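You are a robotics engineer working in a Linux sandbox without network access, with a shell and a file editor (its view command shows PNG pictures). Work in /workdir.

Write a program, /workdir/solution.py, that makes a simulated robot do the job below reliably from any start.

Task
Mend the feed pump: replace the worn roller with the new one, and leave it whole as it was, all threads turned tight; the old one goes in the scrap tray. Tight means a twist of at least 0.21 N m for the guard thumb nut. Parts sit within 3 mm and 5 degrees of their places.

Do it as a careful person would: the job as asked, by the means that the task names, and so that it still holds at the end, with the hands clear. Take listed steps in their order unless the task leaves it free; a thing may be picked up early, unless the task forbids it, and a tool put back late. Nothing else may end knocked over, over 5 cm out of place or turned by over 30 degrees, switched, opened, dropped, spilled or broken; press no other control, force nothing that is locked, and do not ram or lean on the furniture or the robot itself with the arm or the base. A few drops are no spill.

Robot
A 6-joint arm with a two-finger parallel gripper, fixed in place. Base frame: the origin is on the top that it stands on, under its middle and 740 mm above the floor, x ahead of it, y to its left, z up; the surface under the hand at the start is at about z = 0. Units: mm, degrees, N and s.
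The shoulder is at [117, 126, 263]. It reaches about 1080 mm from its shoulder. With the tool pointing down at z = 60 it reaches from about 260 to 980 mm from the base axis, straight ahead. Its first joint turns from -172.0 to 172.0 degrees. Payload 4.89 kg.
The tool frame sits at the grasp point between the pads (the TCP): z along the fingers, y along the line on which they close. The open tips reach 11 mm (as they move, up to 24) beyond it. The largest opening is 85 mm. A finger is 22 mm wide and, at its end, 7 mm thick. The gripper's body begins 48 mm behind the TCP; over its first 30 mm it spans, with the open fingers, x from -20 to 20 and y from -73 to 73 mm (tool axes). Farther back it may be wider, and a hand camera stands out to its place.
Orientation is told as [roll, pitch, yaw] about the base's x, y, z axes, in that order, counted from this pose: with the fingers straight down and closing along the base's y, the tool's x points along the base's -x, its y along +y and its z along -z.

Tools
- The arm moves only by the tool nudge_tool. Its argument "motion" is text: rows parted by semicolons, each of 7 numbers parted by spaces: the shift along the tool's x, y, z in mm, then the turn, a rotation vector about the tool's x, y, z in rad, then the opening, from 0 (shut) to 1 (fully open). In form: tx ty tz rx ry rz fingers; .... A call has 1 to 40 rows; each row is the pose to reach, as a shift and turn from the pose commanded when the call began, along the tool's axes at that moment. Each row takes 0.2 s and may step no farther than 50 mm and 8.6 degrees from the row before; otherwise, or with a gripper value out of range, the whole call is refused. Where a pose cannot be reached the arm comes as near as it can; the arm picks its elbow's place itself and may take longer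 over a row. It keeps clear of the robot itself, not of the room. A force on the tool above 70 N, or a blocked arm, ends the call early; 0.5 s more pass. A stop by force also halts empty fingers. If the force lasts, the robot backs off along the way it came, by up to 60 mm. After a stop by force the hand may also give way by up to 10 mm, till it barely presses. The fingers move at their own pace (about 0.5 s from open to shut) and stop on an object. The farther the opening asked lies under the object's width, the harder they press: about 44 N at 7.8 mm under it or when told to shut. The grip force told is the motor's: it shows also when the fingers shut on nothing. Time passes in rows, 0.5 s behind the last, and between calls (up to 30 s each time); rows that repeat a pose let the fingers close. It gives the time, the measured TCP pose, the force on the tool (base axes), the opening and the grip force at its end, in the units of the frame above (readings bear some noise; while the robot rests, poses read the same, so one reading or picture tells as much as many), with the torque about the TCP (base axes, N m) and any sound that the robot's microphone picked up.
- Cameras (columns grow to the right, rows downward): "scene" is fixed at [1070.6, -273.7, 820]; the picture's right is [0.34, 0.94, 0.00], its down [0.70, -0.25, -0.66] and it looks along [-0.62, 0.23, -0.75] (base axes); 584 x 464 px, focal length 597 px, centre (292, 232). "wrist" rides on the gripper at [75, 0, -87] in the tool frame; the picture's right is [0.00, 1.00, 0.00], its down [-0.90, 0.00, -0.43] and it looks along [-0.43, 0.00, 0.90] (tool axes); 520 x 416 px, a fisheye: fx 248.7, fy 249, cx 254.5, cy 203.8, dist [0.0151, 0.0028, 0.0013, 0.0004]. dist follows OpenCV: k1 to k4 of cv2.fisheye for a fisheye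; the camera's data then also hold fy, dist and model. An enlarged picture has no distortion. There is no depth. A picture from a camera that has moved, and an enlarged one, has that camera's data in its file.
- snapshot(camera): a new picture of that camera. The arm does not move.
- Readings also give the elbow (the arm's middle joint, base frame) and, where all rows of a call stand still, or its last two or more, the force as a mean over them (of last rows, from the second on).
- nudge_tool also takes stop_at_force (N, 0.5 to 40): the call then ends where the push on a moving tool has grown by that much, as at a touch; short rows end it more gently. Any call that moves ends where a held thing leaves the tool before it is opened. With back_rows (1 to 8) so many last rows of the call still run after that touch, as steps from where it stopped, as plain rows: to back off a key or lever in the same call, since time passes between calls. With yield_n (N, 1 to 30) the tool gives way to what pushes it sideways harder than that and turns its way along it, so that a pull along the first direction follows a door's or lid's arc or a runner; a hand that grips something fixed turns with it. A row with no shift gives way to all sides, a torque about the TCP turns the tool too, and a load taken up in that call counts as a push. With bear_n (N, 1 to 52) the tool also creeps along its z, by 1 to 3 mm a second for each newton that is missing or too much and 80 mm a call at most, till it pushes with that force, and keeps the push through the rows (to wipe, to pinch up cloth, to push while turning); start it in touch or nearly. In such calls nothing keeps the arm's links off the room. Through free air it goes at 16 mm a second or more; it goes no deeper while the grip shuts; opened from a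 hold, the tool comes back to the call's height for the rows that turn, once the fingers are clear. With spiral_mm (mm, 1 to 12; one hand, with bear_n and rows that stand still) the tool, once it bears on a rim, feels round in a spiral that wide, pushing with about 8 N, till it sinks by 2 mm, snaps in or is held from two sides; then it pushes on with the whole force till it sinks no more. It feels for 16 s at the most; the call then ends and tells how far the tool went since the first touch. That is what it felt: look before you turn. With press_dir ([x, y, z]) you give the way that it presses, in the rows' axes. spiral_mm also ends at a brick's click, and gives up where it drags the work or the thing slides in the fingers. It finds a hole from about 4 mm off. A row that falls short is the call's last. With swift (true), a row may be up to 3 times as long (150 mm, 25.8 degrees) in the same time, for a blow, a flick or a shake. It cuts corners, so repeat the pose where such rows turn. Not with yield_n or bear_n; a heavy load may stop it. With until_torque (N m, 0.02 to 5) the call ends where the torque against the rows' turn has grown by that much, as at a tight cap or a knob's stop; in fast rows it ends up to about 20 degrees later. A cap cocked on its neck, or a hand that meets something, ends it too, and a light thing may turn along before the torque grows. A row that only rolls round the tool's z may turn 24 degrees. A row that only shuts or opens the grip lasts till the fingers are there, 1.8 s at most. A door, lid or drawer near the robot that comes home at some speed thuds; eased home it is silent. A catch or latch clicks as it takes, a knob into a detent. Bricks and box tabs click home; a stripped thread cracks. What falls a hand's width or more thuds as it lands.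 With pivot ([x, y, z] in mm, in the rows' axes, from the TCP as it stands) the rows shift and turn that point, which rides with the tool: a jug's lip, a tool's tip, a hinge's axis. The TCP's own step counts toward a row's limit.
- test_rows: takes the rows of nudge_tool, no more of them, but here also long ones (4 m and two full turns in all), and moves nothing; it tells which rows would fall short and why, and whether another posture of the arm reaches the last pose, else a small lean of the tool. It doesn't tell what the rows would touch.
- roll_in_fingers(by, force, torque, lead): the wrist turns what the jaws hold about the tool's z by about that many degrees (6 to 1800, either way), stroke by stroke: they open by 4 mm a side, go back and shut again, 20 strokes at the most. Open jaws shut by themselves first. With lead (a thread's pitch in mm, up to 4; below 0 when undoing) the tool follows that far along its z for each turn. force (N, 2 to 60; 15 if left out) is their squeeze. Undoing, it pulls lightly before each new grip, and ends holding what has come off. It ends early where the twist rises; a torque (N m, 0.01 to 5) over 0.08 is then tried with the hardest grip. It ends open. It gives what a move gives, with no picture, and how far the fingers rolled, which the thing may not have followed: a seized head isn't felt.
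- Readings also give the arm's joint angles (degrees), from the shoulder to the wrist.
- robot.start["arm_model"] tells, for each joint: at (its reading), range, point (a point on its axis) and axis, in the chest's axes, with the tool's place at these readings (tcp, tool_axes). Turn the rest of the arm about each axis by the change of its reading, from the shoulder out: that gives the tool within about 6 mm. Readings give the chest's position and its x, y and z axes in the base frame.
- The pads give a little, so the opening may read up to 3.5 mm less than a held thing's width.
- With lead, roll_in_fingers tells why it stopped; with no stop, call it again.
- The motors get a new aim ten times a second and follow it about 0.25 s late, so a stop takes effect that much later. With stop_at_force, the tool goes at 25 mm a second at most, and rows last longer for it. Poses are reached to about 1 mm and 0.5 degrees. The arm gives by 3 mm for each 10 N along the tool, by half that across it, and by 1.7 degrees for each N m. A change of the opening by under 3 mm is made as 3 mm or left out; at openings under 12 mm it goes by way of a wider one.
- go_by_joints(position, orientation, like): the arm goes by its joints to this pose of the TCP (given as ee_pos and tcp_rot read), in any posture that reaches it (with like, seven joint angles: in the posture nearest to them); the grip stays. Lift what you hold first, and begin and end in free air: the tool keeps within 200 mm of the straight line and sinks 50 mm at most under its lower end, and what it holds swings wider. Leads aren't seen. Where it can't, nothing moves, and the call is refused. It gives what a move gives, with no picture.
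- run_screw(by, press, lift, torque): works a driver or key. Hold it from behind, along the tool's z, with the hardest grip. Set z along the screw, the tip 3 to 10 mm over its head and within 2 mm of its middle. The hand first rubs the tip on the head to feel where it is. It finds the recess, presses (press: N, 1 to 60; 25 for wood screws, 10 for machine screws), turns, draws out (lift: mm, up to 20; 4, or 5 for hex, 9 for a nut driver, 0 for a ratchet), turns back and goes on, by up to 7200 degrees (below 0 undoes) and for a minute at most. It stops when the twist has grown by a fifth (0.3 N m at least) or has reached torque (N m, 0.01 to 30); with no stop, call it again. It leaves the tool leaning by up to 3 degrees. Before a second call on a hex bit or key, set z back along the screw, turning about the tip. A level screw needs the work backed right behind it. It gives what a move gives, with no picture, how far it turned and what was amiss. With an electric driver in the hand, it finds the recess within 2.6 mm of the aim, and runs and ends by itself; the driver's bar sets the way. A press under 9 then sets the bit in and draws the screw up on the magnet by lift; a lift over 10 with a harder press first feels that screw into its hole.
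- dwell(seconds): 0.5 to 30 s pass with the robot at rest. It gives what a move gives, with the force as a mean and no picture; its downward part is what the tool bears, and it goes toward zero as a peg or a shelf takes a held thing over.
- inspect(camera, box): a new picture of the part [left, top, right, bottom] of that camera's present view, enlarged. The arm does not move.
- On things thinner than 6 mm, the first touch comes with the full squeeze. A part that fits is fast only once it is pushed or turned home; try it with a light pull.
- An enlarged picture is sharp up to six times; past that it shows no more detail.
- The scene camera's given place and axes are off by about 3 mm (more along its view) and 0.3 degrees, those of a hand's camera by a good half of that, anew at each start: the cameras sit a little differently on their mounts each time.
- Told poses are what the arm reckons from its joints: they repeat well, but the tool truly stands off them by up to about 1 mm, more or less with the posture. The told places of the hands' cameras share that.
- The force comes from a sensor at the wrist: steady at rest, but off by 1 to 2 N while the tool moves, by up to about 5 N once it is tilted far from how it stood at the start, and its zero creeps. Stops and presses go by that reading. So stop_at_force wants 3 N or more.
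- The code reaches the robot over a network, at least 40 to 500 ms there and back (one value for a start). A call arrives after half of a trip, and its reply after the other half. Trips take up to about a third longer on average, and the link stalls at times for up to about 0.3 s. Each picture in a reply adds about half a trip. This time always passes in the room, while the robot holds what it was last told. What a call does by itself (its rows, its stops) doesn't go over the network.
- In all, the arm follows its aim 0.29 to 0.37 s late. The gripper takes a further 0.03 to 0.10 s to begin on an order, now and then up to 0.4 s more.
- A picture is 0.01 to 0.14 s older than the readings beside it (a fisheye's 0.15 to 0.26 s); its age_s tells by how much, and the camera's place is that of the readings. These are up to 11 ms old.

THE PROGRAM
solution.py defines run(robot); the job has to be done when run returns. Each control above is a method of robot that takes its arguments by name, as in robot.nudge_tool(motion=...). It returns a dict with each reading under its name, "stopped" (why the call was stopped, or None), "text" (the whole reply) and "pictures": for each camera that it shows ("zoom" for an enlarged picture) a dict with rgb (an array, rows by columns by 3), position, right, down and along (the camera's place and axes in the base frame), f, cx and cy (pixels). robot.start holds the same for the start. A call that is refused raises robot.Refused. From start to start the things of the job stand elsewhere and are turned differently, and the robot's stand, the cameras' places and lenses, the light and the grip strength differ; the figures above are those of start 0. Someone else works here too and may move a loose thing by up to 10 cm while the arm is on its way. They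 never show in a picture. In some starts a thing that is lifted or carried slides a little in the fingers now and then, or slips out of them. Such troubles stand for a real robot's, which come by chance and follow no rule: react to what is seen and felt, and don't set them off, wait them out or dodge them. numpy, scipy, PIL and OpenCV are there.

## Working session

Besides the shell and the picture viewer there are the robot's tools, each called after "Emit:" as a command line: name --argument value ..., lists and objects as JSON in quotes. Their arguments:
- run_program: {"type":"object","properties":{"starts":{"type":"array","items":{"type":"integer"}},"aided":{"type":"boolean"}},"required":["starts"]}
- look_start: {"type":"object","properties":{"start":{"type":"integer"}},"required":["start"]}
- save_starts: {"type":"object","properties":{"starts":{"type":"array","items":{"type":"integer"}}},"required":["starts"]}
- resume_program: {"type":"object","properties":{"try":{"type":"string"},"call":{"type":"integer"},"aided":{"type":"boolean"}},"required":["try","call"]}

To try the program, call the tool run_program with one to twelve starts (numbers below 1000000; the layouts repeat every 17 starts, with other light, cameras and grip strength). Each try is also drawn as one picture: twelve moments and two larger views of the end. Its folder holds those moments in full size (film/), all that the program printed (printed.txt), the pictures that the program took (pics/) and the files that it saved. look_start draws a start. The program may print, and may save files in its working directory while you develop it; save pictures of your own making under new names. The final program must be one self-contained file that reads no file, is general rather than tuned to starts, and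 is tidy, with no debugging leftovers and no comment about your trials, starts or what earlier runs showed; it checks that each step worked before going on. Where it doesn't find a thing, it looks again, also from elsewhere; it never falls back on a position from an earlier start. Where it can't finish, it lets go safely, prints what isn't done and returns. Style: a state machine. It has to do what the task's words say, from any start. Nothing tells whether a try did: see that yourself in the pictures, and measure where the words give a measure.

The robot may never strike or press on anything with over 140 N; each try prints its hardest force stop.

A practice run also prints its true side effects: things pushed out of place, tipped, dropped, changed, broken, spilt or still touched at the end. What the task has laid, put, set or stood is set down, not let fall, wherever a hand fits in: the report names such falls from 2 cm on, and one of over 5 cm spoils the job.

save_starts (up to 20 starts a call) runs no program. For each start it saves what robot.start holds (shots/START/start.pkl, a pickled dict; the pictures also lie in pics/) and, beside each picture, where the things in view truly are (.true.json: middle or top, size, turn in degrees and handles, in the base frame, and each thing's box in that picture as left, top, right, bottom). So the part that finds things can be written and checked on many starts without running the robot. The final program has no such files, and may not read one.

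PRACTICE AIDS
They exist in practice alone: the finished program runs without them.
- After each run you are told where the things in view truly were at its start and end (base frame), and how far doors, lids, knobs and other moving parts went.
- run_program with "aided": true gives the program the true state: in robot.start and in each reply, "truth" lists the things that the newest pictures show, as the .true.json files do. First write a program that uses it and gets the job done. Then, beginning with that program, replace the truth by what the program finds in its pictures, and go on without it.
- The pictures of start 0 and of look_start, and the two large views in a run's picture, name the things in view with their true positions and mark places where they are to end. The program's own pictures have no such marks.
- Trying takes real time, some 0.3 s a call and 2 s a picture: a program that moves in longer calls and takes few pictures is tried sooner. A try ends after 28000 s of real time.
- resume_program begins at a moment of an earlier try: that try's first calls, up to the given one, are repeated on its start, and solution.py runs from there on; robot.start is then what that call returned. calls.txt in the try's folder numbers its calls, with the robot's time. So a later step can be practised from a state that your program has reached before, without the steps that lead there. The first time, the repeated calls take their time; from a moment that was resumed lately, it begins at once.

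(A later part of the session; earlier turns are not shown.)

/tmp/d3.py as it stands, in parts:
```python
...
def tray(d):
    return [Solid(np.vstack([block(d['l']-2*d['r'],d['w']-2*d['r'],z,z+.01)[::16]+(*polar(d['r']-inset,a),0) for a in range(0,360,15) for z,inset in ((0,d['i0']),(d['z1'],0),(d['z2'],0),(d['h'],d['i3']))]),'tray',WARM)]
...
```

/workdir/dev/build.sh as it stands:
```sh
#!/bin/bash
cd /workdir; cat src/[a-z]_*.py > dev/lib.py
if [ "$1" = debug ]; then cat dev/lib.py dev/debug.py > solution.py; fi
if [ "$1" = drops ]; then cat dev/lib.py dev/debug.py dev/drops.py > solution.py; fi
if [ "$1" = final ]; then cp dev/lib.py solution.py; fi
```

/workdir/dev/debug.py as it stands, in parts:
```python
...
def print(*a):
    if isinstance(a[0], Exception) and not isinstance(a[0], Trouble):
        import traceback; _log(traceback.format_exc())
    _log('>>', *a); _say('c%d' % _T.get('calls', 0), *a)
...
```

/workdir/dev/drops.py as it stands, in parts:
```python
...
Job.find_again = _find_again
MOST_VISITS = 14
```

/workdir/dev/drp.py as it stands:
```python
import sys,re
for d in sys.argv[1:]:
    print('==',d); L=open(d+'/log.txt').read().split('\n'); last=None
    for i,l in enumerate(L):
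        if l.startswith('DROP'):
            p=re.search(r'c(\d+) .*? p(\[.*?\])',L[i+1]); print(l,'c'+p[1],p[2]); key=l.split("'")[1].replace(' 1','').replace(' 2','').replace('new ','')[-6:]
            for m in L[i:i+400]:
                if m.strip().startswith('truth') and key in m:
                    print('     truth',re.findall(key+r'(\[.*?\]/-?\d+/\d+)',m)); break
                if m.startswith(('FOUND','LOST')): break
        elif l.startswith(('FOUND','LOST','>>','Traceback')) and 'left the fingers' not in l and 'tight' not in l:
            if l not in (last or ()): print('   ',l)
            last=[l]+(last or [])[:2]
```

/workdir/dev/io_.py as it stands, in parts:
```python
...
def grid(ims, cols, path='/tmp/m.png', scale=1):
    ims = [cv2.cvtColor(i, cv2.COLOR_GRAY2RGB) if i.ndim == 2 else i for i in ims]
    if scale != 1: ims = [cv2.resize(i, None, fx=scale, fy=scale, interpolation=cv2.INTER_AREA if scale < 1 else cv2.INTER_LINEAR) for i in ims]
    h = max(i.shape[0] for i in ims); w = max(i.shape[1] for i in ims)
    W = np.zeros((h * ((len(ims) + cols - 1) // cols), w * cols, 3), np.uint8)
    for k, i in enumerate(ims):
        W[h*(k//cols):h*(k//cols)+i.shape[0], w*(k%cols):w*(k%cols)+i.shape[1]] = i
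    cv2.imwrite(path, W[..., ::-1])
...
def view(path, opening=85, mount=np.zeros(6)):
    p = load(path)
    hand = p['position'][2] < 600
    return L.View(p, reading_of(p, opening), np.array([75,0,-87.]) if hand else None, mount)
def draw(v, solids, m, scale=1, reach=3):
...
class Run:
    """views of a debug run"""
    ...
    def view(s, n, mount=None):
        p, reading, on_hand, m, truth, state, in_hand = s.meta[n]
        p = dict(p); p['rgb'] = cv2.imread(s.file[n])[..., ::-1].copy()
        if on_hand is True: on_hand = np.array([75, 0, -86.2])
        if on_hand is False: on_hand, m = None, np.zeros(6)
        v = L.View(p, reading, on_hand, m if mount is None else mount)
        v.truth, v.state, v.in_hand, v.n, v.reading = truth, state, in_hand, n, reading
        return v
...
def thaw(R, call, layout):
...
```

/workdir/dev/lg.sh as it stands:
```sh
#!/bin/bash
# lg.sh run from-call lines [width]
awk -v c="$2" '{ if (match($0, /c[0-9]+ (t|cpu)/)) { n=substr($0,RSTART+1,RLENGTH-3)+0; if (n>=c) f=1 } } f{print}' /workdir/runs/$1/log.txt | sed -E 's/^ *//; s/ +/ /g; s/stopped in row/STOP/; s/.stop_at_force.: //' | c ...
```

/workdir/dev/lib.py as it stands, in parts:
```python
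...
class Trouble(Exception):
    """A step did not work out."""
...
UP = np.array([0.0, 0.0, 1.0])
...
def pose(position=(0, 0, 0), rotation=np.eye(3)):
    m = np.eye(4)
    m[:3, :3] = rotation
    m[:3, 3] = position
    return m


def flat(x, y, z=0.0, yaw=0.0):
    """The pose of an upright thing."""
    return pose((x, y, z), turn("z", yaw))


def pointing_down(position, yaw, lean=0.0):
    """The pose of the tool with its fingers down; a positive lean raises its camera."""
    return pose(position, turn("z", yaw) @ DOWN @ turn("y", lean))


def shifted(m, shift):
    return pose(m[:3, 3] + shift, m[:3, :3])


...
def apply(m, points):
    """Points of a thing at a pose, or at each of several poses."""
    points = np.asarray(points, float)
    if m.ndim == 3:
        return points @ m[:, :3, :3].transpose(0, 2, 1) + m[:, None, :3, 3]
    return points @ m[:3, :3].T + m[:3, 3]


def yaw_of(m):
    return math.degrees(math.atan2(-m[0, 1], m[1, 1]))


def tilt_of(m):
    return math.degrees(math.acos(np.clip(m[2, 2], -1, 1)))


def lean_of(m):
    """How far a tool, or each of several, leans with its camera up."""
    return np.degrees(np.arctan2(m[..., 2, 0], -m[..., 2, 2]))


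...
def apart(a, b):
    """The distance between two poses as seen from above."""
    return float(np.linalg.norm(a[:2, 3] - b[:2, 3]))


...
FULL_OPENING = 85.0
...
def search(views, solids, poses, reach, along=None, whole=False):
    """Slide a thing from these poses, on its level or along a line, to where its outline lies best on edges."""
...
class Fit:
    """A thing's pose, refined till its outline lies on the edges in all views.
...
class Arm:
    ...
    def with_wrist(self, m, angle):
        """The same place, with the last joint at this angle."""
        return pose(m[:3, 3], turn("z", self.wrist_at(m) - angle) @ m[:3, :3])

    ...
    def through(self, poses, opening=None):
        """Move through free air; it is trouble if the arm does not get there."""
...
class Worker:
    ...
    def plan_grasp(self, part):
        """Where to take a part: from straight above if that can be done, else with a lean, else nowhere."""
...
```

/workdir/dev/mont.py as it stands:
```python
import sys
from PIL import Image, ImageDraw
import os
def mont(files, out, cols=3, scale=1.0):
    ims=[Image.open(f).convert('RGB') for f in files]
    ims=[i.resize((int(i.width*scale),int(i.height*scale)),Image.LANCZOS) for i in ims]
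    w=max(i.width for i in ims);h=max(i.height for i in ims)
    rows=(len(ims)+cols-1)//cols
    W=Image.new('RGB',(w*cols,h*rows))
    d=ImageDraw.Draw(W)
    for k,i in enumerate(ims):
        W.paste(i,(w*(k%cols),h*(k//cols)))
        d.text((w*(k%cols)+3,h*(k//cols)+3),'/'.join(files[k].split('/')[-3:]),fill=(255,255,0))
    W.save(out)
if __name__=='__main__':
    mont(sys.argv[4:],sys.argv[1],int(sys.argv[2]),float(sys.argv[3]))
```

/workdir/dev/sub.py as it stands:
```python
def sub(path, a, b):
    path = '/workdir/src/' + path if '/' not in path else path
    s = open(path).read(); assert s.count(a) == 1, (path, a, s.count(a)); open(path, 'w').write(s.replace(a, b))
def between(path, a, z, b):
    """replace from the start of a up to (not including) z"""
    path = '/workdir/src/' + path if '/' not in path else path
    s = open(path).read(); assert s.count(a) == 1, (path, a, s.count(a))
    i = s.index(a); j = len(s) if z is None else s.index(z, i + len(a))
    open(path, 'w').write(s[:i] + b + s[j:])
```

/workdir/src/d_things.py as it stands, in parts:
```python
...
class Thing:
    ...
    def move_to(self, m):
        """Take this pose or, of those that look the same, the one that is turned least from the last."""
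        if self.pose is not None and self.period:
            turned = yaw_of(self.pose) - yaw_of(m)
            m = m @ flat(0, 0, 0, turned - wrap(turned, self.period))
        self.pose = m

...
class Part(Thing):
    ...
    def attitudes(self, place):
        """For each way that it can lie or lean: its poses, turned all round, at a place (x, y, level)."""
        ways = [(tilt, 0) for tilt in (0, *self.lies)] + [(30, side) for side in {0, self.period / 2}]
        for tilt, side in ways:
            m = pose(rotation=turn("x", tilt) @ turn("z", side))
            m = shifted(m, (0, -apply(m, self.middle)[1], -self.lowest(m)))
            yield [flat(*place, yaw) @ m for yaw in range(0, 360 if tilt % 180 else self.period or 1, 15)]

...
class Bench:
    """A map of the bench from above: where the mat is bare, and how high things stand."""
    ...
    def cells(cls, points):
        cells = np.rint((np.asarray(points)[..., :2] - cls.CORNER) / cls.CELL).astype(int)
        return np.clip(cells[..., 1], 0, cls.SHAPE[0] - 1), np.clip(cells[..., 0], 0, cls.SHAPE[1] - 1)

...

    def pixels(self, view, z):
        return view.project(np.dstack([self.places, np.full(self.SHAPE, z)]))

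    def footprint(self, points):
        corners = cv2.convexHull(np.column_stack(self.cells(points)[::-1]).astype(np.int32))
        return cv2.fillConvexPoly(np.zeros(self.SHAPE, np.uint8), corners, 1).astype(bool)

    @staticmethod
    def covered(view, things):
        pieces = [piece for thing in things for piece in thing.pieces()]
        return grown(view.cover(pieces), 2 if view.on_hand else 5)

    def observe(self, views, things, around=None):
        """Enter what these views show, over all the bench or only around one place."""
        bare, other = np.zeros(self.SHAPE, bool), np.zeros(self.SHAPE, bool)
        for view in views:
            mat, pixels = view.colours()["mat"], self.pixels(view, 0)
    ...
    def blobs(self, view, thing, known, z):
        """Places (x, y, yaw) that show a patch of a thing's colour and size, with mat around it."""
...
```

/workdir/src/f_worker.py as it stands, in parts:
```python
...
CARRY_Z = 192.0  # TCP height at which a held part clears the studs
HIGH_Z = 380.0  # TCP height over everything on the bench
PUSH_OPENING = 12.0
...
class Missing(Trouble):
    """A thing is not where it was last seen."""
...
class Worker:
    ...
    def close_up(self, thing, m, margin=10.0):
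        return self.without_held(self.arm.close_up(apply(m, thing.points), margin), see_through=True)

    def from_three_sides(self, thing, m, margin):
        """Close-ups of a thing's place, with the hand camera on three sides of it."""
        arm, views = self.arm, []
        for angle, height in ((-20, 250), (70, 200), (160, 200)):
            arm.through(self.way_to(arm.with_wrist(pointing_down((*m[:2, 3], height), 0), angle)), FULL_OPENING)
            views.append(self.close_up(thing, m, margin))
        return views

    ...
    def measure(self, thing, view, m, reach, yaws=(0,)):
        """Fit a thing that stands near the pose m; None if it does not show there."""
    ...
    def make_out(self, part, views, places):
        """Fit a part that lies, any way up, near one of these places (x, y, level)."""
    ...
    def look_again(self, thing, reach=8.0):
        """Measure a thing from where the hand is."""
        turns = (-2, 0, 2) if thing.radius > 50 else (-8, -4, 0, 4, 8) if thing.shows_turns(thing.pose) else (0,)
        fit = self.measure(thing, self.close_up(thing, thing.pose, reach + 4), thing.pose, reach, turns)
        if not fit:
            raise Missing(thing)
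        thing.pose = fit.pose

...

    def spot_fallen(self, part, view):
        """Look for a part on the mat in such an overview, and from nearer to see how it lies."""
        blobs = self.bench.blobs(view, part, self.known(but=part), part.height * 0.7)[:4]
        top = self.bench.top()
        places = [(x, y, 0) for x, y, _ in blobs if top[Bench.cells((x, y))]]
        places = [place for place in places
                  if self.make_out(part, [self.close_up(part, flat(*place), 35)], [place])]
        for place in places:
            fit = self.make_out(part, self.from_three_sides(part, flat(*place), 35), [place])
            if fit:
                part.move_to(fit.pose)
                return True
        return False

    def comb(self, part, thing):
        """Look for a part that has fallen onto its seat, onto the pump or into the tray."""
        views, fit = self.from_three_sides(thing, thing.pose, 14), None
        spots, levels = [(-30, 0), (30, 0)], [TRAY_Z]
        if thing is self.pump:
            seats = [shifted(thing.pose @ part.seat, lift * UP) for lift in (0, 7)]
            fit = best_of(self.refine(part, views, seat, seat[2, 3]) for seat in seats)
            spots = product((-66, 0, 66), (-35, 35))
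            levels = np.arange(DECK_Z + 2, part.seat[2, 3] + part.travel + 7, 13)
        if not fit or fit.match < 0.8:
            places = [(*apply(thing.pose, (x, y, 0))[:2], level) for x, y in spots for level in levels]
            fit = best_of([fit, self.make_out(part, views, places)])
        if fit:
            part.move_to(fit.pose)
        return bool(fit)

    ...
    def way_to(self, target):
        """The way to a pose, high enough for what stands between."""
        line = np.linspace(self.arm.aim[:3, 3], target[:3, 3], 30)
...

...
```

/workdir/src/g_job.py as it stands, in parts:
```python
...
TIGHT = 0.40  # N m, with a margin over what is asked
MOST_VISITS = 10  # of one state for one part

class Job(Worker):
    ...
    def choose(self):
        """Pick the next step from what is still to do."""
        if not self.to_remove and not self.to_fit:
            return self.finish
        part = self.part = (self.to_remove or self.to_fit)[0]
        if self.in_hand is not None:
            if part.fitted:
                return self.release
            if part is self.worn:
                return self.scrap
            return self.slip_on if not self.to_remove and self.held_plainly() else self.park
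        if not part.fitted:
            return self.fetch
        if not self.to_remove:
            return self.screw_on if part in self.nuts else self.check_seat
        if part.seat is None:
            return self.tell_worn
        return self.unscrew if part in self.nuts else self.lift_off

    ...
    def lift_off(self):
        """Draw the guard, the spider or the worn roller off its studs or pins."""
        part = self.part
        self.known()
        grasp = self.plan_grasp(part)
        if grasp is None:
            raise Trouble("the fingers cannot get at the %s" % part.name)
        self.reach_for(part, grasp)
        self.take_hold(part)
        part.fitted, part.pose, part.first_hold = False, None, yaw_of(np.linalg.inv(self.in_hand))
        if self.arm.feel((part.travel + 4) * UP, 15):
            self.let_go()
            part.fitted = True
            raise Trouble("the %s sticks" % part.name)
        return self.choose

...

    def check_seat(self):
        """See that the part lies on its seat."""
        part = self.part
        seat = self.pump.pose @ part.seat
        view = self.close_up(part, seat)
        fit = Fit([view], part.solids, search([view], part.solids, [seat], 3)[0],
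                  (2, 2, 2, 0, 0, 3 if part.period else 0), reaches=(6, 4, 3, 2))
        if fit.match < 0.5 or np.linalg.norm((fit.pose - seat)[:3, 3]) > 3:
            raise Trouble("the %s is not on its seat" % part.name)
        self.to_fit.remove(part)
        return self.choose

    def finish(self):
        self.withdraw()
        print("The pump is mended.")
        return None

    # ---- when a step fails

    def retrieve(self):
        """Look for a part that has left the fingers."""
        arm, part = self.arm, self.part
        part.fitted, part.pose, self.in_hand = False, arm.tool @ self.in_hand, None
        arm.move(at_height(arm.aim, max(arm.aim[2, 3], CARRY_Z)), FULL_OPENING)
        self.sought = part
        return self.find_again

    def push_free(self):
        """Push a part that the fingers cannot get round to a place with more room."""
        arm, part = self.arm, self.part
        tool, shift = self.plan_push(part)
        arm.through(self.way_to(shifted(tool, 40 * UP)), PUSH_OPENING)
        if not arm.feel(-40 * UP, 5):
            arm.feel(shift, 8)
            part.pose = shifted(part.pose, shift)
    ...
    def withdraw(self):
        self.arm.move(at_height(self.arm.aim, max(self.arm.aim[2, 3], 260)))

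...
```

```bash
cd /workdir && for s in 34 38 39; do python3 dev/drp.py runs/017_start$s | grep -v truth | cut -c1-110; grep STATE runs/017_start$s/log.txt | awk '{print $2}' | sort | uniq -c | tr '\n' ' '; echo; done
```

```text
== runs/017_start34
DROP ('guard', True) c75 [518.0, -56.8, 191.9]
    FOUND guard [470.5 -45.1 128.4] tilt 0 yaw 53
DROP ('spider', True) c127 [378.4, -162.5, 74.4]
    FOUND spider [ 381.5 -158.9   14.5] tilt 0 yaw 38
DROP ('worn roller', True) c170 [490.0, -37.4, 191.6]
    FOUND worn roller [490.2 -37.4  73.2] tilt 0 yaw 25
DROP ('new roller', False) c234 [491.6, -37.8, 192.8]
    FOUND new roller [712.6 -88.7  13. ] tilt 0 yaw -2
DROP ('guard', False) c300 [471.0, -46.1, 186.1]
    FOUND guard [470.9 -45.6 128.5] tilt 0 yaw 52
DROP ('thumb nut 1', False) c356 [535.6, -145.6, 191.9]
    FOUND thumb nut 1 [ 570.4 -162.4   10.6] tilt 0 yaw 1
    >> The pump is mended.
      1 calibrate       5 check_seat      12 fetch       6 find_again       1 finish       3 lift_off       7 park       6 retrieve       2 scrap       2 screw_on       8 slip_on       1 survey       1 tell_worn       2 tighten       2 unscrew 
== runs/017_start38
DROP ('thumb nut 1', True) c34 [389.8, -17.9, 67.3]
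    FOUND thumb nut 1 [389.5 -18.6  10.6] tilt 0 yaw 1
DROP ('thumb nut 2', True) c83 [390.0, -18.5, 67.8]
    FOUND thumb nut 2 [391.2 -19.8  10.6] tilt 0 yaw 2
DROP ('spider', True) c144 [462.8, -17.4, 75.7]
    FOUND spider [461.6 -18.5  14.5] tilt 0 yaw 37
DROP ('worn roller', True) c187 [734.3, -202.2, 192.4]
    FOUND worn roller [ 605.2 -113.7   10. ] tilt 90 yaw 17
    FOUND worn roller [583.1 -30.1  10. ] tilt 90 yaw -165
DROP ('spider', False) c306 [471.9, -158.3, 192.1]
    FOUND spider [411.2  41.6  14.5] tilt 0 yaw 17
DROP ('thumb nut 1', False) c388 [496.5, -144.6, 191.3]
    FOUND thumb nut 1 [ 623.  -114.4   10.6] tilt 0 yaw -3
DROP ('thumb nut 2', False) c445 [294.8, -222.8, 191.4]
    FOUND thumb nut 2 [ 200.6 -291.3   10.6] tilt 0 yaw -4
    >> The pump is mended.
      1 calibrate       5 check_seat      15 fetch       8 find_again       1 finish       3 lift_off       9 park       1 push_free       7 retrieve       2 scrap       2 screw_on       8 slip_on       1 survey       1 tell_worn       2 tighten       2 unscrew 
== runs/017_start39
DROP ('thumb nut 1', True) c36 [426.3, -233.8, 66.8]
    FOUND thumb nut 1 [ 427.1 -233.7   10.6] tilt 0 yaw -0
    >> the thumb nut 1 is not where it was
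    FOUND thumb nut 1 [ 359.  -188.9   10.6] tilt 0 yaw -1
DROP ('thumb nut 2', True) c101 [462.1, -270.2, 67.6]
    FOUND thumb nut 2 [ 463.3 -270.    10.6] tilt 0 yaw 2
DROP ('guard', True) c141 [520.3, -150.6, 192.5]
    FOUND guard [ 519.8 -150.1  128.5] tilt 0 yaw -48
DROP ('spider', True) c195 [366.5, -173.8, 75.7]
    FOUND spider [ 365.2 -170.9   14.5] tilt 0 yaw -10
DROP ('spider', False) c313 [519.3, -150.4, 142.2]
    FOUND spider [ 519.6 -150.5  100.6] tilt 0 yaw -48
DROP ('guard', False) c359 [378.6, -42.6, 192.1]
    FOUND guard [381.1 -46.3  16.5] tilt 0 yaw 30
DROP ('thumb nut 1', False) c408 [618.7, -66.9, 191.8]
    FOUND thumb nut 1 [620.5 -63.9  10.6] tilt 0 yaw 0
DROP ('thumb nut 2', False) c474 [565.5, -198.2, 192.1]
    FOUND thumb nut 2 [ 210.3 -317.3   10.6] tilt 0 yaw 0
    >> The pump is mended.
      1 calibrate       5 check_seat      14 fetch       9 find_again       1 finish       3 lift_off       8 park       8 retrieve       1 scrap       2 screw_on       9 slip_on       1 survey       1 tell_worn       2 tighten       2 unscrew 
```

```bash
cd /workdir && sed -n 1,40p dev/io_.py; cat dev/sub.py; tail -30 dev/debug.py | cut -c1-200
```

```text
import json, glob, pickle, numpy as np, cv2
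def load(path):
    d = json.load(open(path[:-4] + '.json'))
    d['rgb'] = cv2.imread(path)[..., ::-1].copy()
    return d
def start(i):
    return pickle.load(open(f'/workdir/shots/{i}/start.pkl', 'rb'))
def truth(i):
    return json.load(open(f'/workdir/shots/{i}/pics/000_scene.true.json'))['things'] + json.load(open(f'/workdir/shots/{i}/pics/000_wrist.true.json'))['things']
def grid(ims, cols, path='/tmp/m.png', scale=1):
    ims = [cv2.cvtColor(i, cv2.COLOR_GRAY2RGB) if i.ndim == 2 else i for i in ims]
    if scale != 1: ims = [cv2.resize(i, None, fx=scale, fy=scale, interpolation=cv2.INTER_AREA if scale < 1 else cv2.INTER_LINEAR) for i in ims]
    h = max(i.shape[0] for i in ims); w = max(i.shape[1] for i in ims)
    W = np.zeros((h * ((len(ims) + cols - 1) // cols), w * cols, 3), np.uint8)
    for k, i in enumerate(ims):
        W[h*(k//cols):h*(k//cols)+i.shape[0], w*(k%cols):w*(k%cols)+i.shape[1]] = i
    cv2.imwrite(path, W[..., ::-1])
import lib as L
from scipy.spatial.transform import Rotation as Rot
def reading_of(p, opening):
    """tool pose from the wrist camera's told pose"""
    A = np.array([p['right'], p['down'], p['along']]).T
    s, c = 0.4305, 0.9026
    B = np.array([[0, 1, 0], [-c, 0, -s], [-s, 0, c]]).T
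    R = A @ B.T
    t = np.array(p['position']) - R @ [75, 0, -87]
    return {'ee_pos': t, 'tcp_rot': Rot.from_matrix(R @ L.DOWN).as_euler('xyz', degrees=True), 'gripper_width': opening}
def view(path, opening=85, mount=np.zeros(6)):
    p = load(path)
    hand = p['position'][2] < 600
    return L.View(p, reading_of(p, opening), np.array([75,0,-87.]) if hand else None, mount)
def draw(v, solids, m, scale=1, reach=3):
    im = v.rgb.astype(np.uint8).copy()
    im[~v.clear] = im[~v.clear] * 0.7 + np.array([50, 0, 50])
    im = cv2.resize(im, None, fx=scale, fy=scale, interpolation=cv2.INTER_CUBIC)
    if solids is None: return im
    o = L.Outline(v, solids, m)
    if len(o.points):
        off, st = o.nearest_edges(reach)
        for p, d, s in zip(o.pixels, off, st):
def sub(path, a, b):
    path = '/workdir/src/' + path if '/' not in path else path
    s = open(path).read(); assert s.count(a) == 1, (path, a, s.count(a)); open(path, 'w').write(s.replace(a, b))
def between(path, a, z, b):
    """replace from the start of a up to (not including) z"""
    path = '/workdir/src/' + path if '/' not in path else path
    s = open(path).read(); assert s.count(a) == 1, (path, a, s.count(a))
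    i = s.index(a); j = len(s) if z is None else s.index(z, i + len(a))
    open(path, 'w').write(s[:i] + b + s[j:])
                if new: _log('      truth', ' '.join('%s%s/%d/%d' % (n, [int(v) for v in c], y, t) for n, c, y, t in new))
            return r
        return call
def _trace(name):
    f = getattr(Job, name)
    def g(self, *a, **k):
        _T['state'] = (name, self.part and self.part.name); _T['job'] = self
        _log('STATE', name, self.part and self.part.name, 'c%d' % _T.get('calls', 0), 'cpu %.0f' % _time.process_time())
        if not a:
            keep = self.robot, self.arm.robot, self.arm.lens
            self.robot = self.arm.robot = self.arm.lens = None
            _T.setdefault('saves', {}).setdefault(_T.get('calls', 0), (name, _freeze(self)))
            self.robot, self.arm.robot, self.arm.lens = keep
        return f(self, *a, **k)
    g.__name__ = name
    setattr(Job, name, g)
def _freeze(job):
    things = {t.name: {k: v for k, v in vars(t).items() if k in ('pose', 'seat', 'fitted', 'first_hold', 'lift')} for t in [job.pump, job.tray, *job.parts]}
    import copy
    return copy.deepcopy(dict(things=things, remove=[p.name for p in job.to_remove], fit=[p.name for p in job.to_fit], part=job.part and job.part.name, in_hand=job.in_hand, aim=job.arm.aim, opening=jo
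for _n in ('survey', 'calibrate', 'unscrew', 'tell_worn', 'lift_off', 'park', 'scrap', 'fetch', 'slip_on', 'screw_on', 'finish', 'retrieve', 'tighten', 'check_seat', 'stand_up', 'inspect_work', 'regri
    if hasattr(Job, _n): _trace(_n)
MOST_VISITS = 5
def run(robot):
    try:
        _plain_run(_Spy(robot))
    except Exception:
        import traceback; _log(traceback.format_exc()); raise
    finally:
        _pickle.dump({k: _T.get(k) for k in ('views', 'saves')}, open('dbg.pkl', 'wb'))
```

```bash
cd /workdir/dev && ./build.sh && cat > seat.py <<'E'
import sys, glob, numpy as np
sys.path.insert(0,'/workdir/dev')
import lib as L, io_
from lib import *
for d in sys.argv[1:]:
    R = io_.Run(d); lay = int(d.split('start')[1]) % 17
    out=[]
    for call,(name,z) in sorted(R.dbg['saves'].items()):
        if name!='check_seat': continue
        job = io_.thaw(R, call, lay); part = job.part
        v = R.view(call+1)
        seat = job.pump.pose @ part.seat
        res=[]
        for fake in (0,-6):
            s = shifted(seat, fake*UP)
            near = search([v], part.solids, [s], 10, along=UP)[0]
            fit = Fit([v], part.solids, near, (0.7,0.7,2,0,0,3 if part.period else 0), reaches=(6,4,3,2))
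            res.append('%.2f/%+.1f'%(fit.match, fit.pose[2,3]-s[2,3]))
        out.append(part.name[:3]+' '+' '.join(res))
    print(d[-12:], ' | '.join(out))
E
python3 seat.py ../runs/015_start* ../runs/017_start3[489] 2>&1 | tail -20
```

```text
/015_start20 new 0.97/+0.2 0.97/+6.2 | spi 0.93/+0.6 0.93/+6.5 | gua 0.99/+0.2 0.99/+6.2 | thu 0.88/+0.4 0.88/+6.4
/015_start26 new 0.97/-0.2 0.97/+5.8 | spi 0.92/+0.6 0.92/+6.6 | gua 0.98/+0.1 0.98/+6.1 | thu 0.86/+0.3 0.87/+6.3 | thu 0.87/+0.3 0.87/+6.3
/015_start27 new 0.96/-0.3 0.96/+5.7 | spi 0.91/-0.0 0.91/+6.0 | gua 0.98/-0.0 0.99/+6.0 | thu 0.87/-0.1 0.87/+5.9 | thu 0.88/+0.2 0.89/+6.2
/015_start29 new 0.98/-0.2 0.98/+5.8 | spi 0.97/+0.0 0.97/+6.0 | gua 0.98/+0.1 0.98/+6.1 | thu 0.86/+0.3 0.86/+6.3 | thu 0.89/+0.4 0.89/+6.3
/015_start30 new 0.95/-0.1 0.95/+5.9 | spi 0.92/-0.0 0.92/+5.9 | gua 0.99/-0.3 0.99/+5.7 | thu 0.88/+0.1 0.88/+6.1 | thu 0.89/+0.4 0.89/+6.4
/015_start31 new 0.97/-0.2 0.97/+5.8 | spi 0.95/+0.1 0.95/+6.1 | gua 0.97/-0.1 0.97/+5.9 | thu 0.85/+0.1 0.86/+6.1 | thu 0.87/+0.0 0.87/+6.0
/015_start32 new 0.97/+0.0 0.97/+6.0 | spi 0.94/+0.1 0.94/+6.1 | gua 0.97/-0.7 0.97/+5.3 | thu 0.86/-0.1 0.86/+5.9 | thu 0.85/+0.2 0.85/+6.2
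/015_start33 new 0.98/+0.1 0.98/+6.1 | spi 0.97/-0.0 0.97/+6.0 | gua 0.99/-0.1 0.99/+5.9 | thu 0.86/+0.3 0.86/+6.3 | thu 0.86/+0.2 0.86/+6.2
/017_start34 new 0.94/+0.1 0.94/+6.1 | spi 0.96/+0.1 0.96/+6.1 | gua 0.99/+0.2 0.99/+6.2 | thu 0.88/+0.4 0.88/+6.3 | thu 0.84/+0.4 0.84/+6.4
/017_start38 new 0.95/-0.2 0.95/+5.8 | spi 0.88/-0.2 0.88/+5.7 | gua 0.97/-0.2 0.97/+5.8 | thu 0.87/+0.1 0.87/+6.0 | thu 0.88/-0.1 0.88/+5.9
/017_start39 new 0.96/-0.1 0.96/+5.9 | spi 0.94/+0.1 0.94/+6.0 | gua 0.97/-0.2 0.97/+5.8 | thu 0.87/+0.1 0.87/+6.1 | thu 0.87/+0.3 0.88/+6.3
```

```bash
cd /workdir/dev && cat combs.py; ./lg.sh 017_start37 340 400 | grep -v fit# | head -40 | cut -c1-120
```

```text
import sys,time,re; sys.path.insert(0,'/workdir/dev')
from io_ import *
np.set_printoptions(suppress=True, precision=1, linewidth=200)
from multiprocessing import Pool
def episodes(d):
    R=Run(d); out=[]
    ns=sorted(n for n in R.file if R.meta[n][5] and R.meta[n][5][0]=='find_again' and R.meta[n][1]['ee_pos'][2]<260)
    last=None
    for k in range(0,len(ns),3):
        tri=ns[k:k+3]; c=max(c for c in R.dbg['saves'] if c<tri[0])
        name=R.meta[tri[0]][5][1]; xy=np.array(R.meta[tri[0]][1]['ee_pos'][:2])
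        if np.linalg.norm(xy-R.dbg['saves'][c][1]['things']['pump']['pose'][:2,3])<5 and (name!=last or tri[0]-lastn>40):
            out.append((d,c,tri,name))
        last,lastn=name,tri[0]
    return out
def one(e):
    d,c,tri,name=e; R=Run(d); job=thaw(R,c,int(d.split('start')[1])%17); part=[p for p in job.parts if p.name==name][0]
    part.fitted=False
    vs=[R.view(n) for n in tri]; job.from_three_sides=lambda *a: vs
    got=[]; b=L.best_of
    def spy(f):
        f=list(f); got.extend(f); return b(f)
    L.best_of=spy; L.GOOD_MATCH=0.3
    t=time.process_time(); job.comb(part,job.pump); L.best_of=b
    key=name.replace(' 1','').replace(' 2','').replace('new ','')
    tr=[(t_['centre'],t_['tilt']) for t_ in vs[0].truth if t_['name'].endswith(key) and 'centre' in t_]
    got.sort(key=lambda f:-f.match); s=''; shown=[]
    for f in got:
        p=L.apply(f.pose,part.middle)
        if all(np.linalg.norm(p-q)>4 or abs(L.tilt_of(f.pose)-t2)>20 for q,t2 in shown) and len(shown)<3:
            shown.append((p,L.tilt_of(f.pose))); s+=' | %.2f s%.2f %s t%.0f'%(f.match,f.seen,p,L.tilt_of(f.pose))
    return '%s c%d %s %.0fs truth %s\n      %s'%(d[-11:],c,name,time.process_time()-t,tr,s)
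if __name__=='__main__':
    es=[e for d in sys.argv[1:] for e in episodes(d)]
    with Pool(4) as P:
        for r in P.imap(one,es): print(r,flush=True)
c340 t597 n13 p[409.5, -203.8, 192.1] r[0.0, 0.0, 26.2] F[1.0, -0.7, -0.5] Tz -0.01 w25.7 j6 -76 
c341 t598 n1 p[409.5, -203.8, 192.1] r[0.0, 0.0, 26.2] F[0.9, -0.7, -0.5] Tz -0.01 w0.0 j6 -76 
>> the spider has left the fingers
STATE retrieve spider c341 cpu 104
c342 t600 n2 p[409.5, -203.8, 192.0] r[0.0, 0.0, 26.2] F[1.0, -0.7, -0.8] Tz -0.02 w85.1 j6 -76 
STATE find_again spider c342 cpu 104
c343 t603 n10 p[387.1, -158.3, 380.0] r[-0.2, -0.2, -26.4] F[0.2, -0.9, -0.4] Tz -0.02 w85.1 j6 -21 
truth or spider[460, -196, 76]/71/88 roller[427, -214, 73]/-59/0
c345 t605 n6 p[237.1, -307.5, 380.4] r[-0.1, -0.2, -26.4] F[0.1, -0.2, -0.5] Tz -0.01 w85.1 j6 -56 
c347 t607 n8 p[548.6, -305.9, 379.8] r[-0.2, -0.1, -26.4] F[0.0, -1.0, -0.6] Tz 0.00 w85.1 j6 -19 
c349 t610 n6 p[409.3, -202.9, 250.3] r[-0.1, 0.0, -29.6] F[0.7, -0.4, -0.4] Tz 0.00 w85.1 j6 -20 
c351 t612 n8 p[409.5, -203.2, 199.8] r[0.0, 0.0, -119.9] F[0.1, -1.1, -1.1] Tz 0.01 w85.1 j6 70 
c353 t614 n7 p[409.5, -203.4, 199.9] r[0.0, 0.0, 150.6] F[0.2, -0.5, -0.5] Tz 0.00 w85.1 j6 160 
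c355 t649 n18 p[388.3, -3.5, 379.9] r[0.0, -0.1, -26.6] F[0.8, -1.5, -0.4] Tz 0.00 w85.1 j6 2 
c357 t651 n6 p[584.1, -122.9, 379.8] r[0.0, -0.1, -26.2] F[0.7, -0.6, 0.0] Tz -0.01 w85.1 j6 -1 
c359 t654 n9 p[419.4, -454.4, 380.2] r[0.1, -0.1, -26.2] F[0.5, -0.8, -0.9] Tz -0.02 w85.1 j6 -39 
c361 t656 n8 p[386.4, -158.7, 380.4] r[0.0, -0.1, -26.2] F[-0.2, -1.0, 0.0] Tz 0.00 w85.1 j6 -21 
c363 t659 n6 p[237.9, -308.0, 380.6] r[0.1, -0.1, -26.2] F[1.0, -0.4, -0.4] Tz 0.00 w85.1 j6 -56 
c365 t661 n8 p[548.9, -305.4, 379.5] r[0.0, 0.0, -26.2] F[0.4, -1.1, -0.5] Tz -0.01 w85.1 j6 -19 
c367 t664 n8 p[754.7, -128.5, 249.7] r[-0.2, -0.1, -1.4] F[0.3, -0.4, -0.8] Tz 0.01 w85.1 j6 -20 
c369 t666 n8 p[755.3, -128.4, 199.6] r[-0.1, 0.1, -91.5] F[0.2, -0.7, 0.3] Tz 0.01 w85.1 j6 70 
c371 t668 n7 p[754.8, -128.8, 199.5] r[0.0, -0.2, 178.7] F[0.1, -0.9, -0.2] Tz 0.01 w85.1 j6 160 
c373 t684 n19 p[389.1, -3.4, 379.6] r[0.2, -0.1, -26.4] F[0.5, -1.0, -0.8] Tz -0.01 w85.1 j6 2 
c375 t686 n6 p[583.9, -122.2, 380.2] r[0.2, 0.0, -26.5] F[0.4, -0.5, -0.5] Tz 0.00 w85.1 j6 -1 
c377 t689 n9 p[419.2, -454.1, 380.0] r[0.0, 0.1, -26.4] F[0.1, -0.4, -0.6] Tz 0.01 w85.1 j6 -39 
LOST spider
STATE fetch guard c378 cpu 180
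c380 t693 n11 p[617.1, -89.1, 191.8] r[-0.1, 0.2, -90.1] F[0.1, -0.7, -0.2] Tz -0.01 w28.4 j6 67 
c383 t695 n6 p[616.9, -89.2, 54.7] r[-0.1, 0.2, -90.1] F[0.6, -0.5, -0.4] Tz 0.02 w28.4 j6 67 
c385 t696 n2 p[616.9, -89.3, 54.9] r[0.0, 0.2, -90.1] F[0.6, -0.4, -0.5] Tz 0.01 w28.4 j6 67 
c386 t698 n4 {6} p[617.5, -89.8, 35.4] r[0.0, 0.2, -90.1] F[0.8, -0.3, -0.4] Tz 0.01 w28.4 j6 67 
c387 t699 n1 p[617.6, -89.9, 35.3] r[0.0, 0.2, -90.1] F[0.6, -0.5, -0.7] Tz 0.01 w13.9 j6 67 
STATE slip_on guard c387 cpu 180
c389 t703 n15 p[409.6, -203.0, 192.1] r[-0.1, -0.2, 176.5] F[0.5, -0.8, -1.7] Tz -0.02 w13.9 j6 134 
truth tor guard[409, -202, 169]/-4/0
c391 t705 n2 p[409.4, -202.8, 186.1] r[-0.1, -0.1, 176.6] F[0.4, -0.4, -0.8] Tz 0.02 w13.9 j6 134 
truth tor guard[409, -202, 163]/-3/0
truth tor guard[409, -202, 164]/-3/0
c394 t707 n2 p[409.5, -203.1, 176.3] r[-0.1, -0.1, 176.1] F[0.3, -0.9, -1.2] Tz 0.01 w13.9 j6 134 
c395 t710 n11 {5} p[409.9, -203.1, 147.3] r[0.0, 0.2, 176.1] F[0.2, -0.4, 0.3] Tz 0.04 w13.9 j6 134 STOP 11: FORCE; LINE
```

```bash
cd /workdir/dev && python3 - <<'E'
import sys; sys.path.insert(0,'.')
from io_ import *
R=Run('../runs/017_start37')
grid([R.view(n).rgb.astype(np.uint8) for n in (350,352,354)],3,scale=0.8)
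E
```

```text
(no output)
```

View /tmp/m.png

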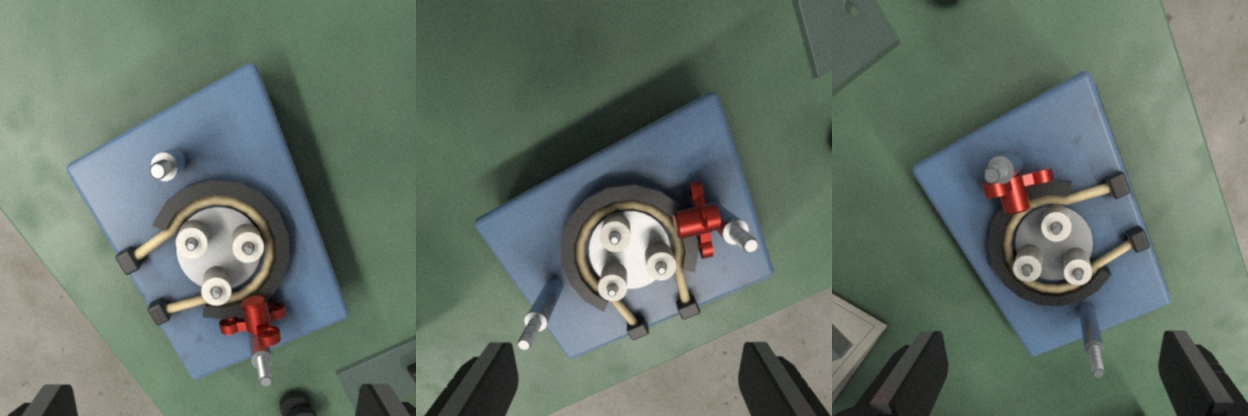

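```bash
cd /workdir/dev && PYTHONPATH=. python3 - <<'E'
from sub import *
sub('d_things.py', '''        ways = [(tilt, 0) for tilt in (0, *self.lies)] + [(30, side) for side in {0, self.period / 2}]
        for tilt, side in ways:
''', '''        for tilt, side in sorted({*product((0, *self.lies), [0]), *product((30, 60, 90), (0, self.period / 2))}):
''')
between('f_worker.py', '    def spot_fallen(self', '    def comb(self', '''    def spot_fallen(self, part, view):
        """Look in such an overview for a part on the mat or on another part, and from nearer to see how it lies."""
        known, top, hints = self.known(but=part), self.bench.top(), []
        for x, y, _ in self.bench.blobs(view, part, known, part.height * 0.7)[:4]:
            levels = {0, *(t.height for t in known if t in self.parts and apart(t.pose, flat(x, y)) < 45
                           and not t.fitted)}
            places = [(x, y, level) for level in levels]
            if top[Bench.cells((x, y))] and self.make_out(part, [self.close_up(part, flat(x, y), 35)], places):
                hints.append(places)
        for places in hints:
            fit = self.make_out(part, self.from_three_sides(part, flat(*places[0]), 35), places)
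            if fit:
                part.move_to(fit.pose)
                return True
        return False

''')
between('g_job.py', '    def check_seat(self', '    # ---- when a step fails', '''    def check_seat(self):
        """See that the part lies on its seat; if it sits too high, it comes off again."""
        part = self.part
        seat = self.pump.pose @ part.seat
        view = self.close_up(part, seat)
        fit = Fit([view], part.solids, search([view], part.solids, [seat], 10, along=UP)[0],
                  (0.7, 0.7, 2, 0, 0, 3 if part.period else 0), reaches=(6, 4, 3, 2))
        if fit.match < 0.5:
            part.fitted, part.pose, part.lift = False, seat, 0.0
            raise Missing(part)
        part.lift = max(fit.pose[2, 3] - seat[2, 3], 0)
        if part.lift > 2.5:
            self.to_remove.append(part)
            raise Trouble("the %s sits too high" % part.name)
        self.to_fit.remove(part)
        return self.choose

    def look_over(self):
        """Go over the work once more: the pump is whole, and the worn roller lies in the tray."""
        worn = self.worn
        for thing in (self.pump, self.tray):
            self.hover_over(thing.pose, CLEAR_Z, self.arm.wrist)
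            self.look_again(thing)
        if not self.measure(worn, self.close_up(worn, worn.pose), worn.pose, 8) and not self.comb(worn, self.tray):
            self.to_remove.append(worn)
            raise Missing(worn)
        return self.finish

    def finish(self):
        self.withdraw()
        print("The pump is mended.")
        return None

''')
sub('g_job.py', '''            return self.finish
        part = self.part =''', '''            return self.look_over
        part = self.part =''')
sub('g_job.py', 'max(self.arm.aim[2, 3], 260)', 'max(self.arm.aim[2, 3], CLEAR_Z)')
sub('f_worker.py', 'HIGH_Z = 380.0', 'CLEAR_Z = 260.0  # TCP height at which the hand is well clear of the work\nHIGH_Z = 380.0')
between('f_worker.py', '    def from_three_sides(self', '    @staticmethod\n    def stands_out', '''    def hover_over(self, m, height, angle):
        """Take the open hand over a place, with the wrist at this angle."""
        self.arm.through(self.way_to(self.arm.with_wrist(pointing_down((*m[:2, 3], height), 0), angle)), FULL_OPENING)

    def from_three_sides(self, thing, m, margin):
        """Close-ups of a thing's place, with the hand camera on three sides of it."""
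        views = []
        for angle, height in ((-20, 250), (70, 200), (160, 200)):
            self.hover_over(m, height, angle)
            views.append(self.close_up(thing, m, margin))
        return views

''')
sub('g_job.py', 'MOST_VISITS = 10', 'MOST_VISITS = 14')
E
grep -n "\.lift" ../src/*.py | cut -c1-170; ./build.sh; sed -i 's/Pool(4)/Pool(2)/' combs.py; time python3 combs.py ../runs/017_start37
```

```text
../src/d_things.py:57:        self.lift = 0.0  # how high it sits over its seat
../src/f_worker.py:38:                part.pose = None if unknown else shifted(self.pump.pose @ part.seat, part.lift * UP)
../src/f_worker.py:52:                                 shifted(part.seat, part.lift * UP))
../src/f_worker.py:378:            part.lift = max(part.pose[2, 3] - NUT_Z, 0)
../src/g_job.py:61:                        thing.fitted, thing.lift = True, thing.pose[2, 3] - NUT_Z
../src/g_job.py:101:        return self.unscrew if part in self.nuts else self.lift_off
../src/g_job.py:310:            part.fitted, part.pose, part.lift = False, seat, 0.0
../src/g_job.py:312:        part.lift = max(fit.pose[2, 3] - seat[2, 3], 0)
../src/g_job.py:313:        if part.lift > 2.5:
017_start37 c172 guard 1s truth [([409.0, -202.0, 125.0], 0)]
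       | 0.94 s0.98 [ 408.9 -203.2  128.4] t0multiprocessing.pool.RemoteTraceback: 
"""
Traceback (most recent call last):
  File "/workdir/dev/combs.py", line 27, in one
    got.sort(key=lambda f:-f.match); s=''; shown=[]
    ~~~~~~~~^^^^^^^^^^^^^^^^^^^^^^^
  File "/workdir/dev/combs.py", line 27, in <lambda>
    got.sort(key=lambda f:-f.match); s=''; shown=[]
                           ^^^^^^^
AttributeError: 'NoneType' object has no attribute 'match'
"""

The above exception was the direct cause of the following exception:

Traceback (most recent call last):
  File "/workdir/dev/combs.py", line 36, in <module>
    for r in P.imap(one,es): print(r,flush=True)
             ~~~~~~^^^^^^^^
AttributeError: 'NoneType' object has no attribute 'match'

real	1m47.181s
user	1m45.433s
sys	0m2.639s
```

```bash
cd /workdir/dev && PYTHONPATH=. python3 - <<'E'
from sub import *
sub('g_job.py', '''        part.fitted = True
        if part in self.nuts:
            return self.screw_on''', '''        part.fitted, part.lift = True, 0.0
        if part in self.nuts:
            return self.screw_on''')
sub('/workdir/dev/combs.py', 'f=list(f); got.extend(f)', 'f=list(f); got.extend(x for x in f if x)')
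E
./build.sh; cat > t1.py <<'E'
import sys,time; sys.path.insert(0,'/workdir/dev')
from io_ import *
np.set_printoptions(suppress=True, precision=1, linewidth=200)
R=Run('../runs/017_start37')
if sys.argv[1]=='a':
    job=thaw(R,342,37%17); part=job.spider; part.fitted=False
    vs=[R.view(n) for n in (350,352,354)]; job.from_three_sides=lambda *a: vs
    t=time.process_time(); print(job.comb(part,job.pump), time.process_time()-t)
else:
    job=thaw(R,59,37%17); part=job.nuts[1]
    vs=[R.view(n) for n in (64,66,68)]; job.from_three_sides=lambda *a: vs
    job.close_up=lambda *a: R.view(62)
    t=time.process_time(); print(job.spot_fallen(part,R.view(61)), time.process_time()-t)
print(L.apply(part.pose,part.middle), L.tilt_of(part.pose), L.yaw_of(part.pose))
job.part=part
g=job.plan_grasp(part); print(None if g is None else (g[:3,3], L.lean_of(g), L.yaw_of(g)))
E
(python3 t1.py a > /tmp/a.txt 2>&1 & python3 t1.py b > /tmp/b.txt 2>&1; wait); cat /tmp/a.txt /tmp/b.txt
```

```text
False 104.216881918
[ 409.8 -203.6  172.4] 0.31622762152684447 -3.803010785696179
(array([ 409.7, -203.5,  192.4]), np.float64(-0.10001486699972421), 26.197160575778973)
False 7.001875402
[ 593.7 -161.9  175.2] 0.20000000000892387 -53.65618142363124
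(array([ 593.7, -162. ,  191.5]), np.float64(-0.11880750148833812), 51.344104164464405)
```

```bash
cd /workdir/dev && cat > t2.py <<'E'
import sys,time; sys.path.insert(0,'/workdir/dev')
from io_ import *
from lib import *
np.set_printoptions(suppress=True, precision=1, linewidth=200)
R=Run('../runs/017_start37')
if sys.argv[1]=='a':
    job=thaw(R,342,37%17); part=job.spider; part.fitted=False
    vs=[R.view(n) for n in (350,352,354)]; places=[(*apply(job.pump.pose,(66,y,0))[:2],l) for y in (35,) for l in (58,71)]
else:
    job=thaw(R,59,37%17); part=job.nuts[1]
    vs=[R.view(n) for n in (64,66,68)]; places=[(617.6,-225.2,l) for l in (0,16)]
    print([(t.name,t.pose[:3,3]) for t in job.known(but=part)])
GM=L.GOOD_MATCH
ref=job.refine
def spy(part,views,m,level):
    L.GOOD_MATCH=0.0
    f=ref(part,views,m,level); L.GOOD_MATCH=GM
    print(level, apply(m,part.middle), round(tilt_of(m)), round(yaw_of(m)), '->', f and ('%.2f s%.2f'%(f.match,f.seen), apply(f.pose,part.middle), round(tilt_of(f.pose))))
    return f
job.refine=spy
t=time.process_time(); f=job.make_out(part,vs,places); print(time.process_time()-t)
grid([draw(v,part.solids,f.pose) for v in vs],3,'/tmp/m%s.png'%sys.argv[1],scale=0.8)
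E
(python3 t2.py a > /tmp/a.txt 2>&1 & python3 t2.py b > /tmp/b.txt 2>&1; wait); cat /tmp/a.txt /tmp/b.txt; python3 mont.py /tmp/m.png 1 1 /tmp/ma.png /tmp/mb.png
```

```text
71 [ 452.6 -200.4   89.2] 90 -105 -> ('0.46 s0.73', array([ 454.3, -200.9,   85.7]), 90)
71 [ 467.6 -205.4   94.1] 60 75 -> ('0.38 s0.77', array([ 469. , -202.9,   91.2]), 60)
71 [ 465.1 -200.4   99.8] 90 -165 -> ('0.33 s0.88', array([ 463.7, -199. ,   98.6]), 90)
71 [ 450.1 -200.4   82. ] 124 75 -> ('0.39 s0.80', array([ 452.5, -199.5,   81.6]), 124)
71 [ 455.1 -202.9   85.5] 0 75 -> ('0.36 s0.87', array([ 453.9, -201.3,   83.6]), 0)
71 [ 457.6 -202.9   92.7] 30 75 -> ('0.34 s0.83', array([ 458.7, -201.2,   91.6]), 30)
71 [ 447.6 -197.9   80.7] 155 75 -> ('0.32 s0.85', array([ 449.5, -198.6,   79.3]), 155)
71 [ 455.1 -207.9   97.9] 30 78 -> ('0.32 s0.73', array([ 454.8, -208.3,   97.4]), 30)
71 [ 452.6 -200.4   78.1] 180 -165 -> ('0.36 s0.81', array([ 454.4, -200.1,   78.7]), 180)
58 [ 457.6 -205.4   76.2] 90 -90 -> ('0.50 s0.47', array([ 456.7, -205.2,   74.2]), 90)
58 [ 450.1 -202.9   69. ] 124 75 -> ('0.41 s0.47', array([ 450.7, -198.6,   72.2]), 124)
58 [ 475.1 -207.9   84.9] 30 138 -> ('0.37 s0.56', array([ 473.9, -205.1,   85.9]), 30)
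11.849529955
[('pump', array([ 409.4, -203. ,    0. ])), ('scrap tray', array([ 754.7, -129.6,    0. ])), ('thumb nut 1', array([ 594.3, -221.2,    0.1])), ('guard', array([ 409.4, -203. ,  112. ])), ('spider', array([ 409.4, -203. ,   86. ])), ('new roller', array([ 546.1, -120.9,    0. ]))]
16 [ 607.6 -222.7   29.6] 30 135 -> ('0.35 s1.00', array([ 606.1, -223.1,   29.2]), 30)
16 [ 607.6 -222.7   26.6] 0 0 -> ('0.60 s1.00', array([ 608.2, -221.5,   27.5]), 0)
16 [ 610.1 -222.7   31. ] 90 -120 -> ('0.26 s1.00', array([ 610.4, -222.7,   31. ]), 90)
16 [ 607.6 -222.7   31.8] 60 -150 -> ('0.21 s1.00', array([ 609.6, -224.7,   30.1]), 60)
16 [ 605.1 -222.7   21.5] 180 -180 -> ('0.28 s1.00', array([ 608.6, -221.4,   23.8]), 180)
0 [ 607.6 -227.7   15. ] 90 180 -> ('0.24 s0.64', array([ 608.1, -227. ,   19.4]), 88)
0 [ 607.6 -225.2   15.8] 60 165 -> ('0.31 s0.52', array([ 607.7, -224.6,   15.8]), 60)
0 [ 612.6 -222.7   13.6] 30 15 -> ('0.23 s0.67', array([ 612.7, -222.8,   13.6]), 30)
0 [ 612.6 -222.7   10.6] 0 0 -> ('0.27 s0.66', array([ 612.7, -222.1,   10.6]), 0)
0 [ 615.1 -222.7    5.5] 180 -180 -> ('0.21 s0.68', array([ 614. , -223.1,    5.5]), 180)
5.468078653
```

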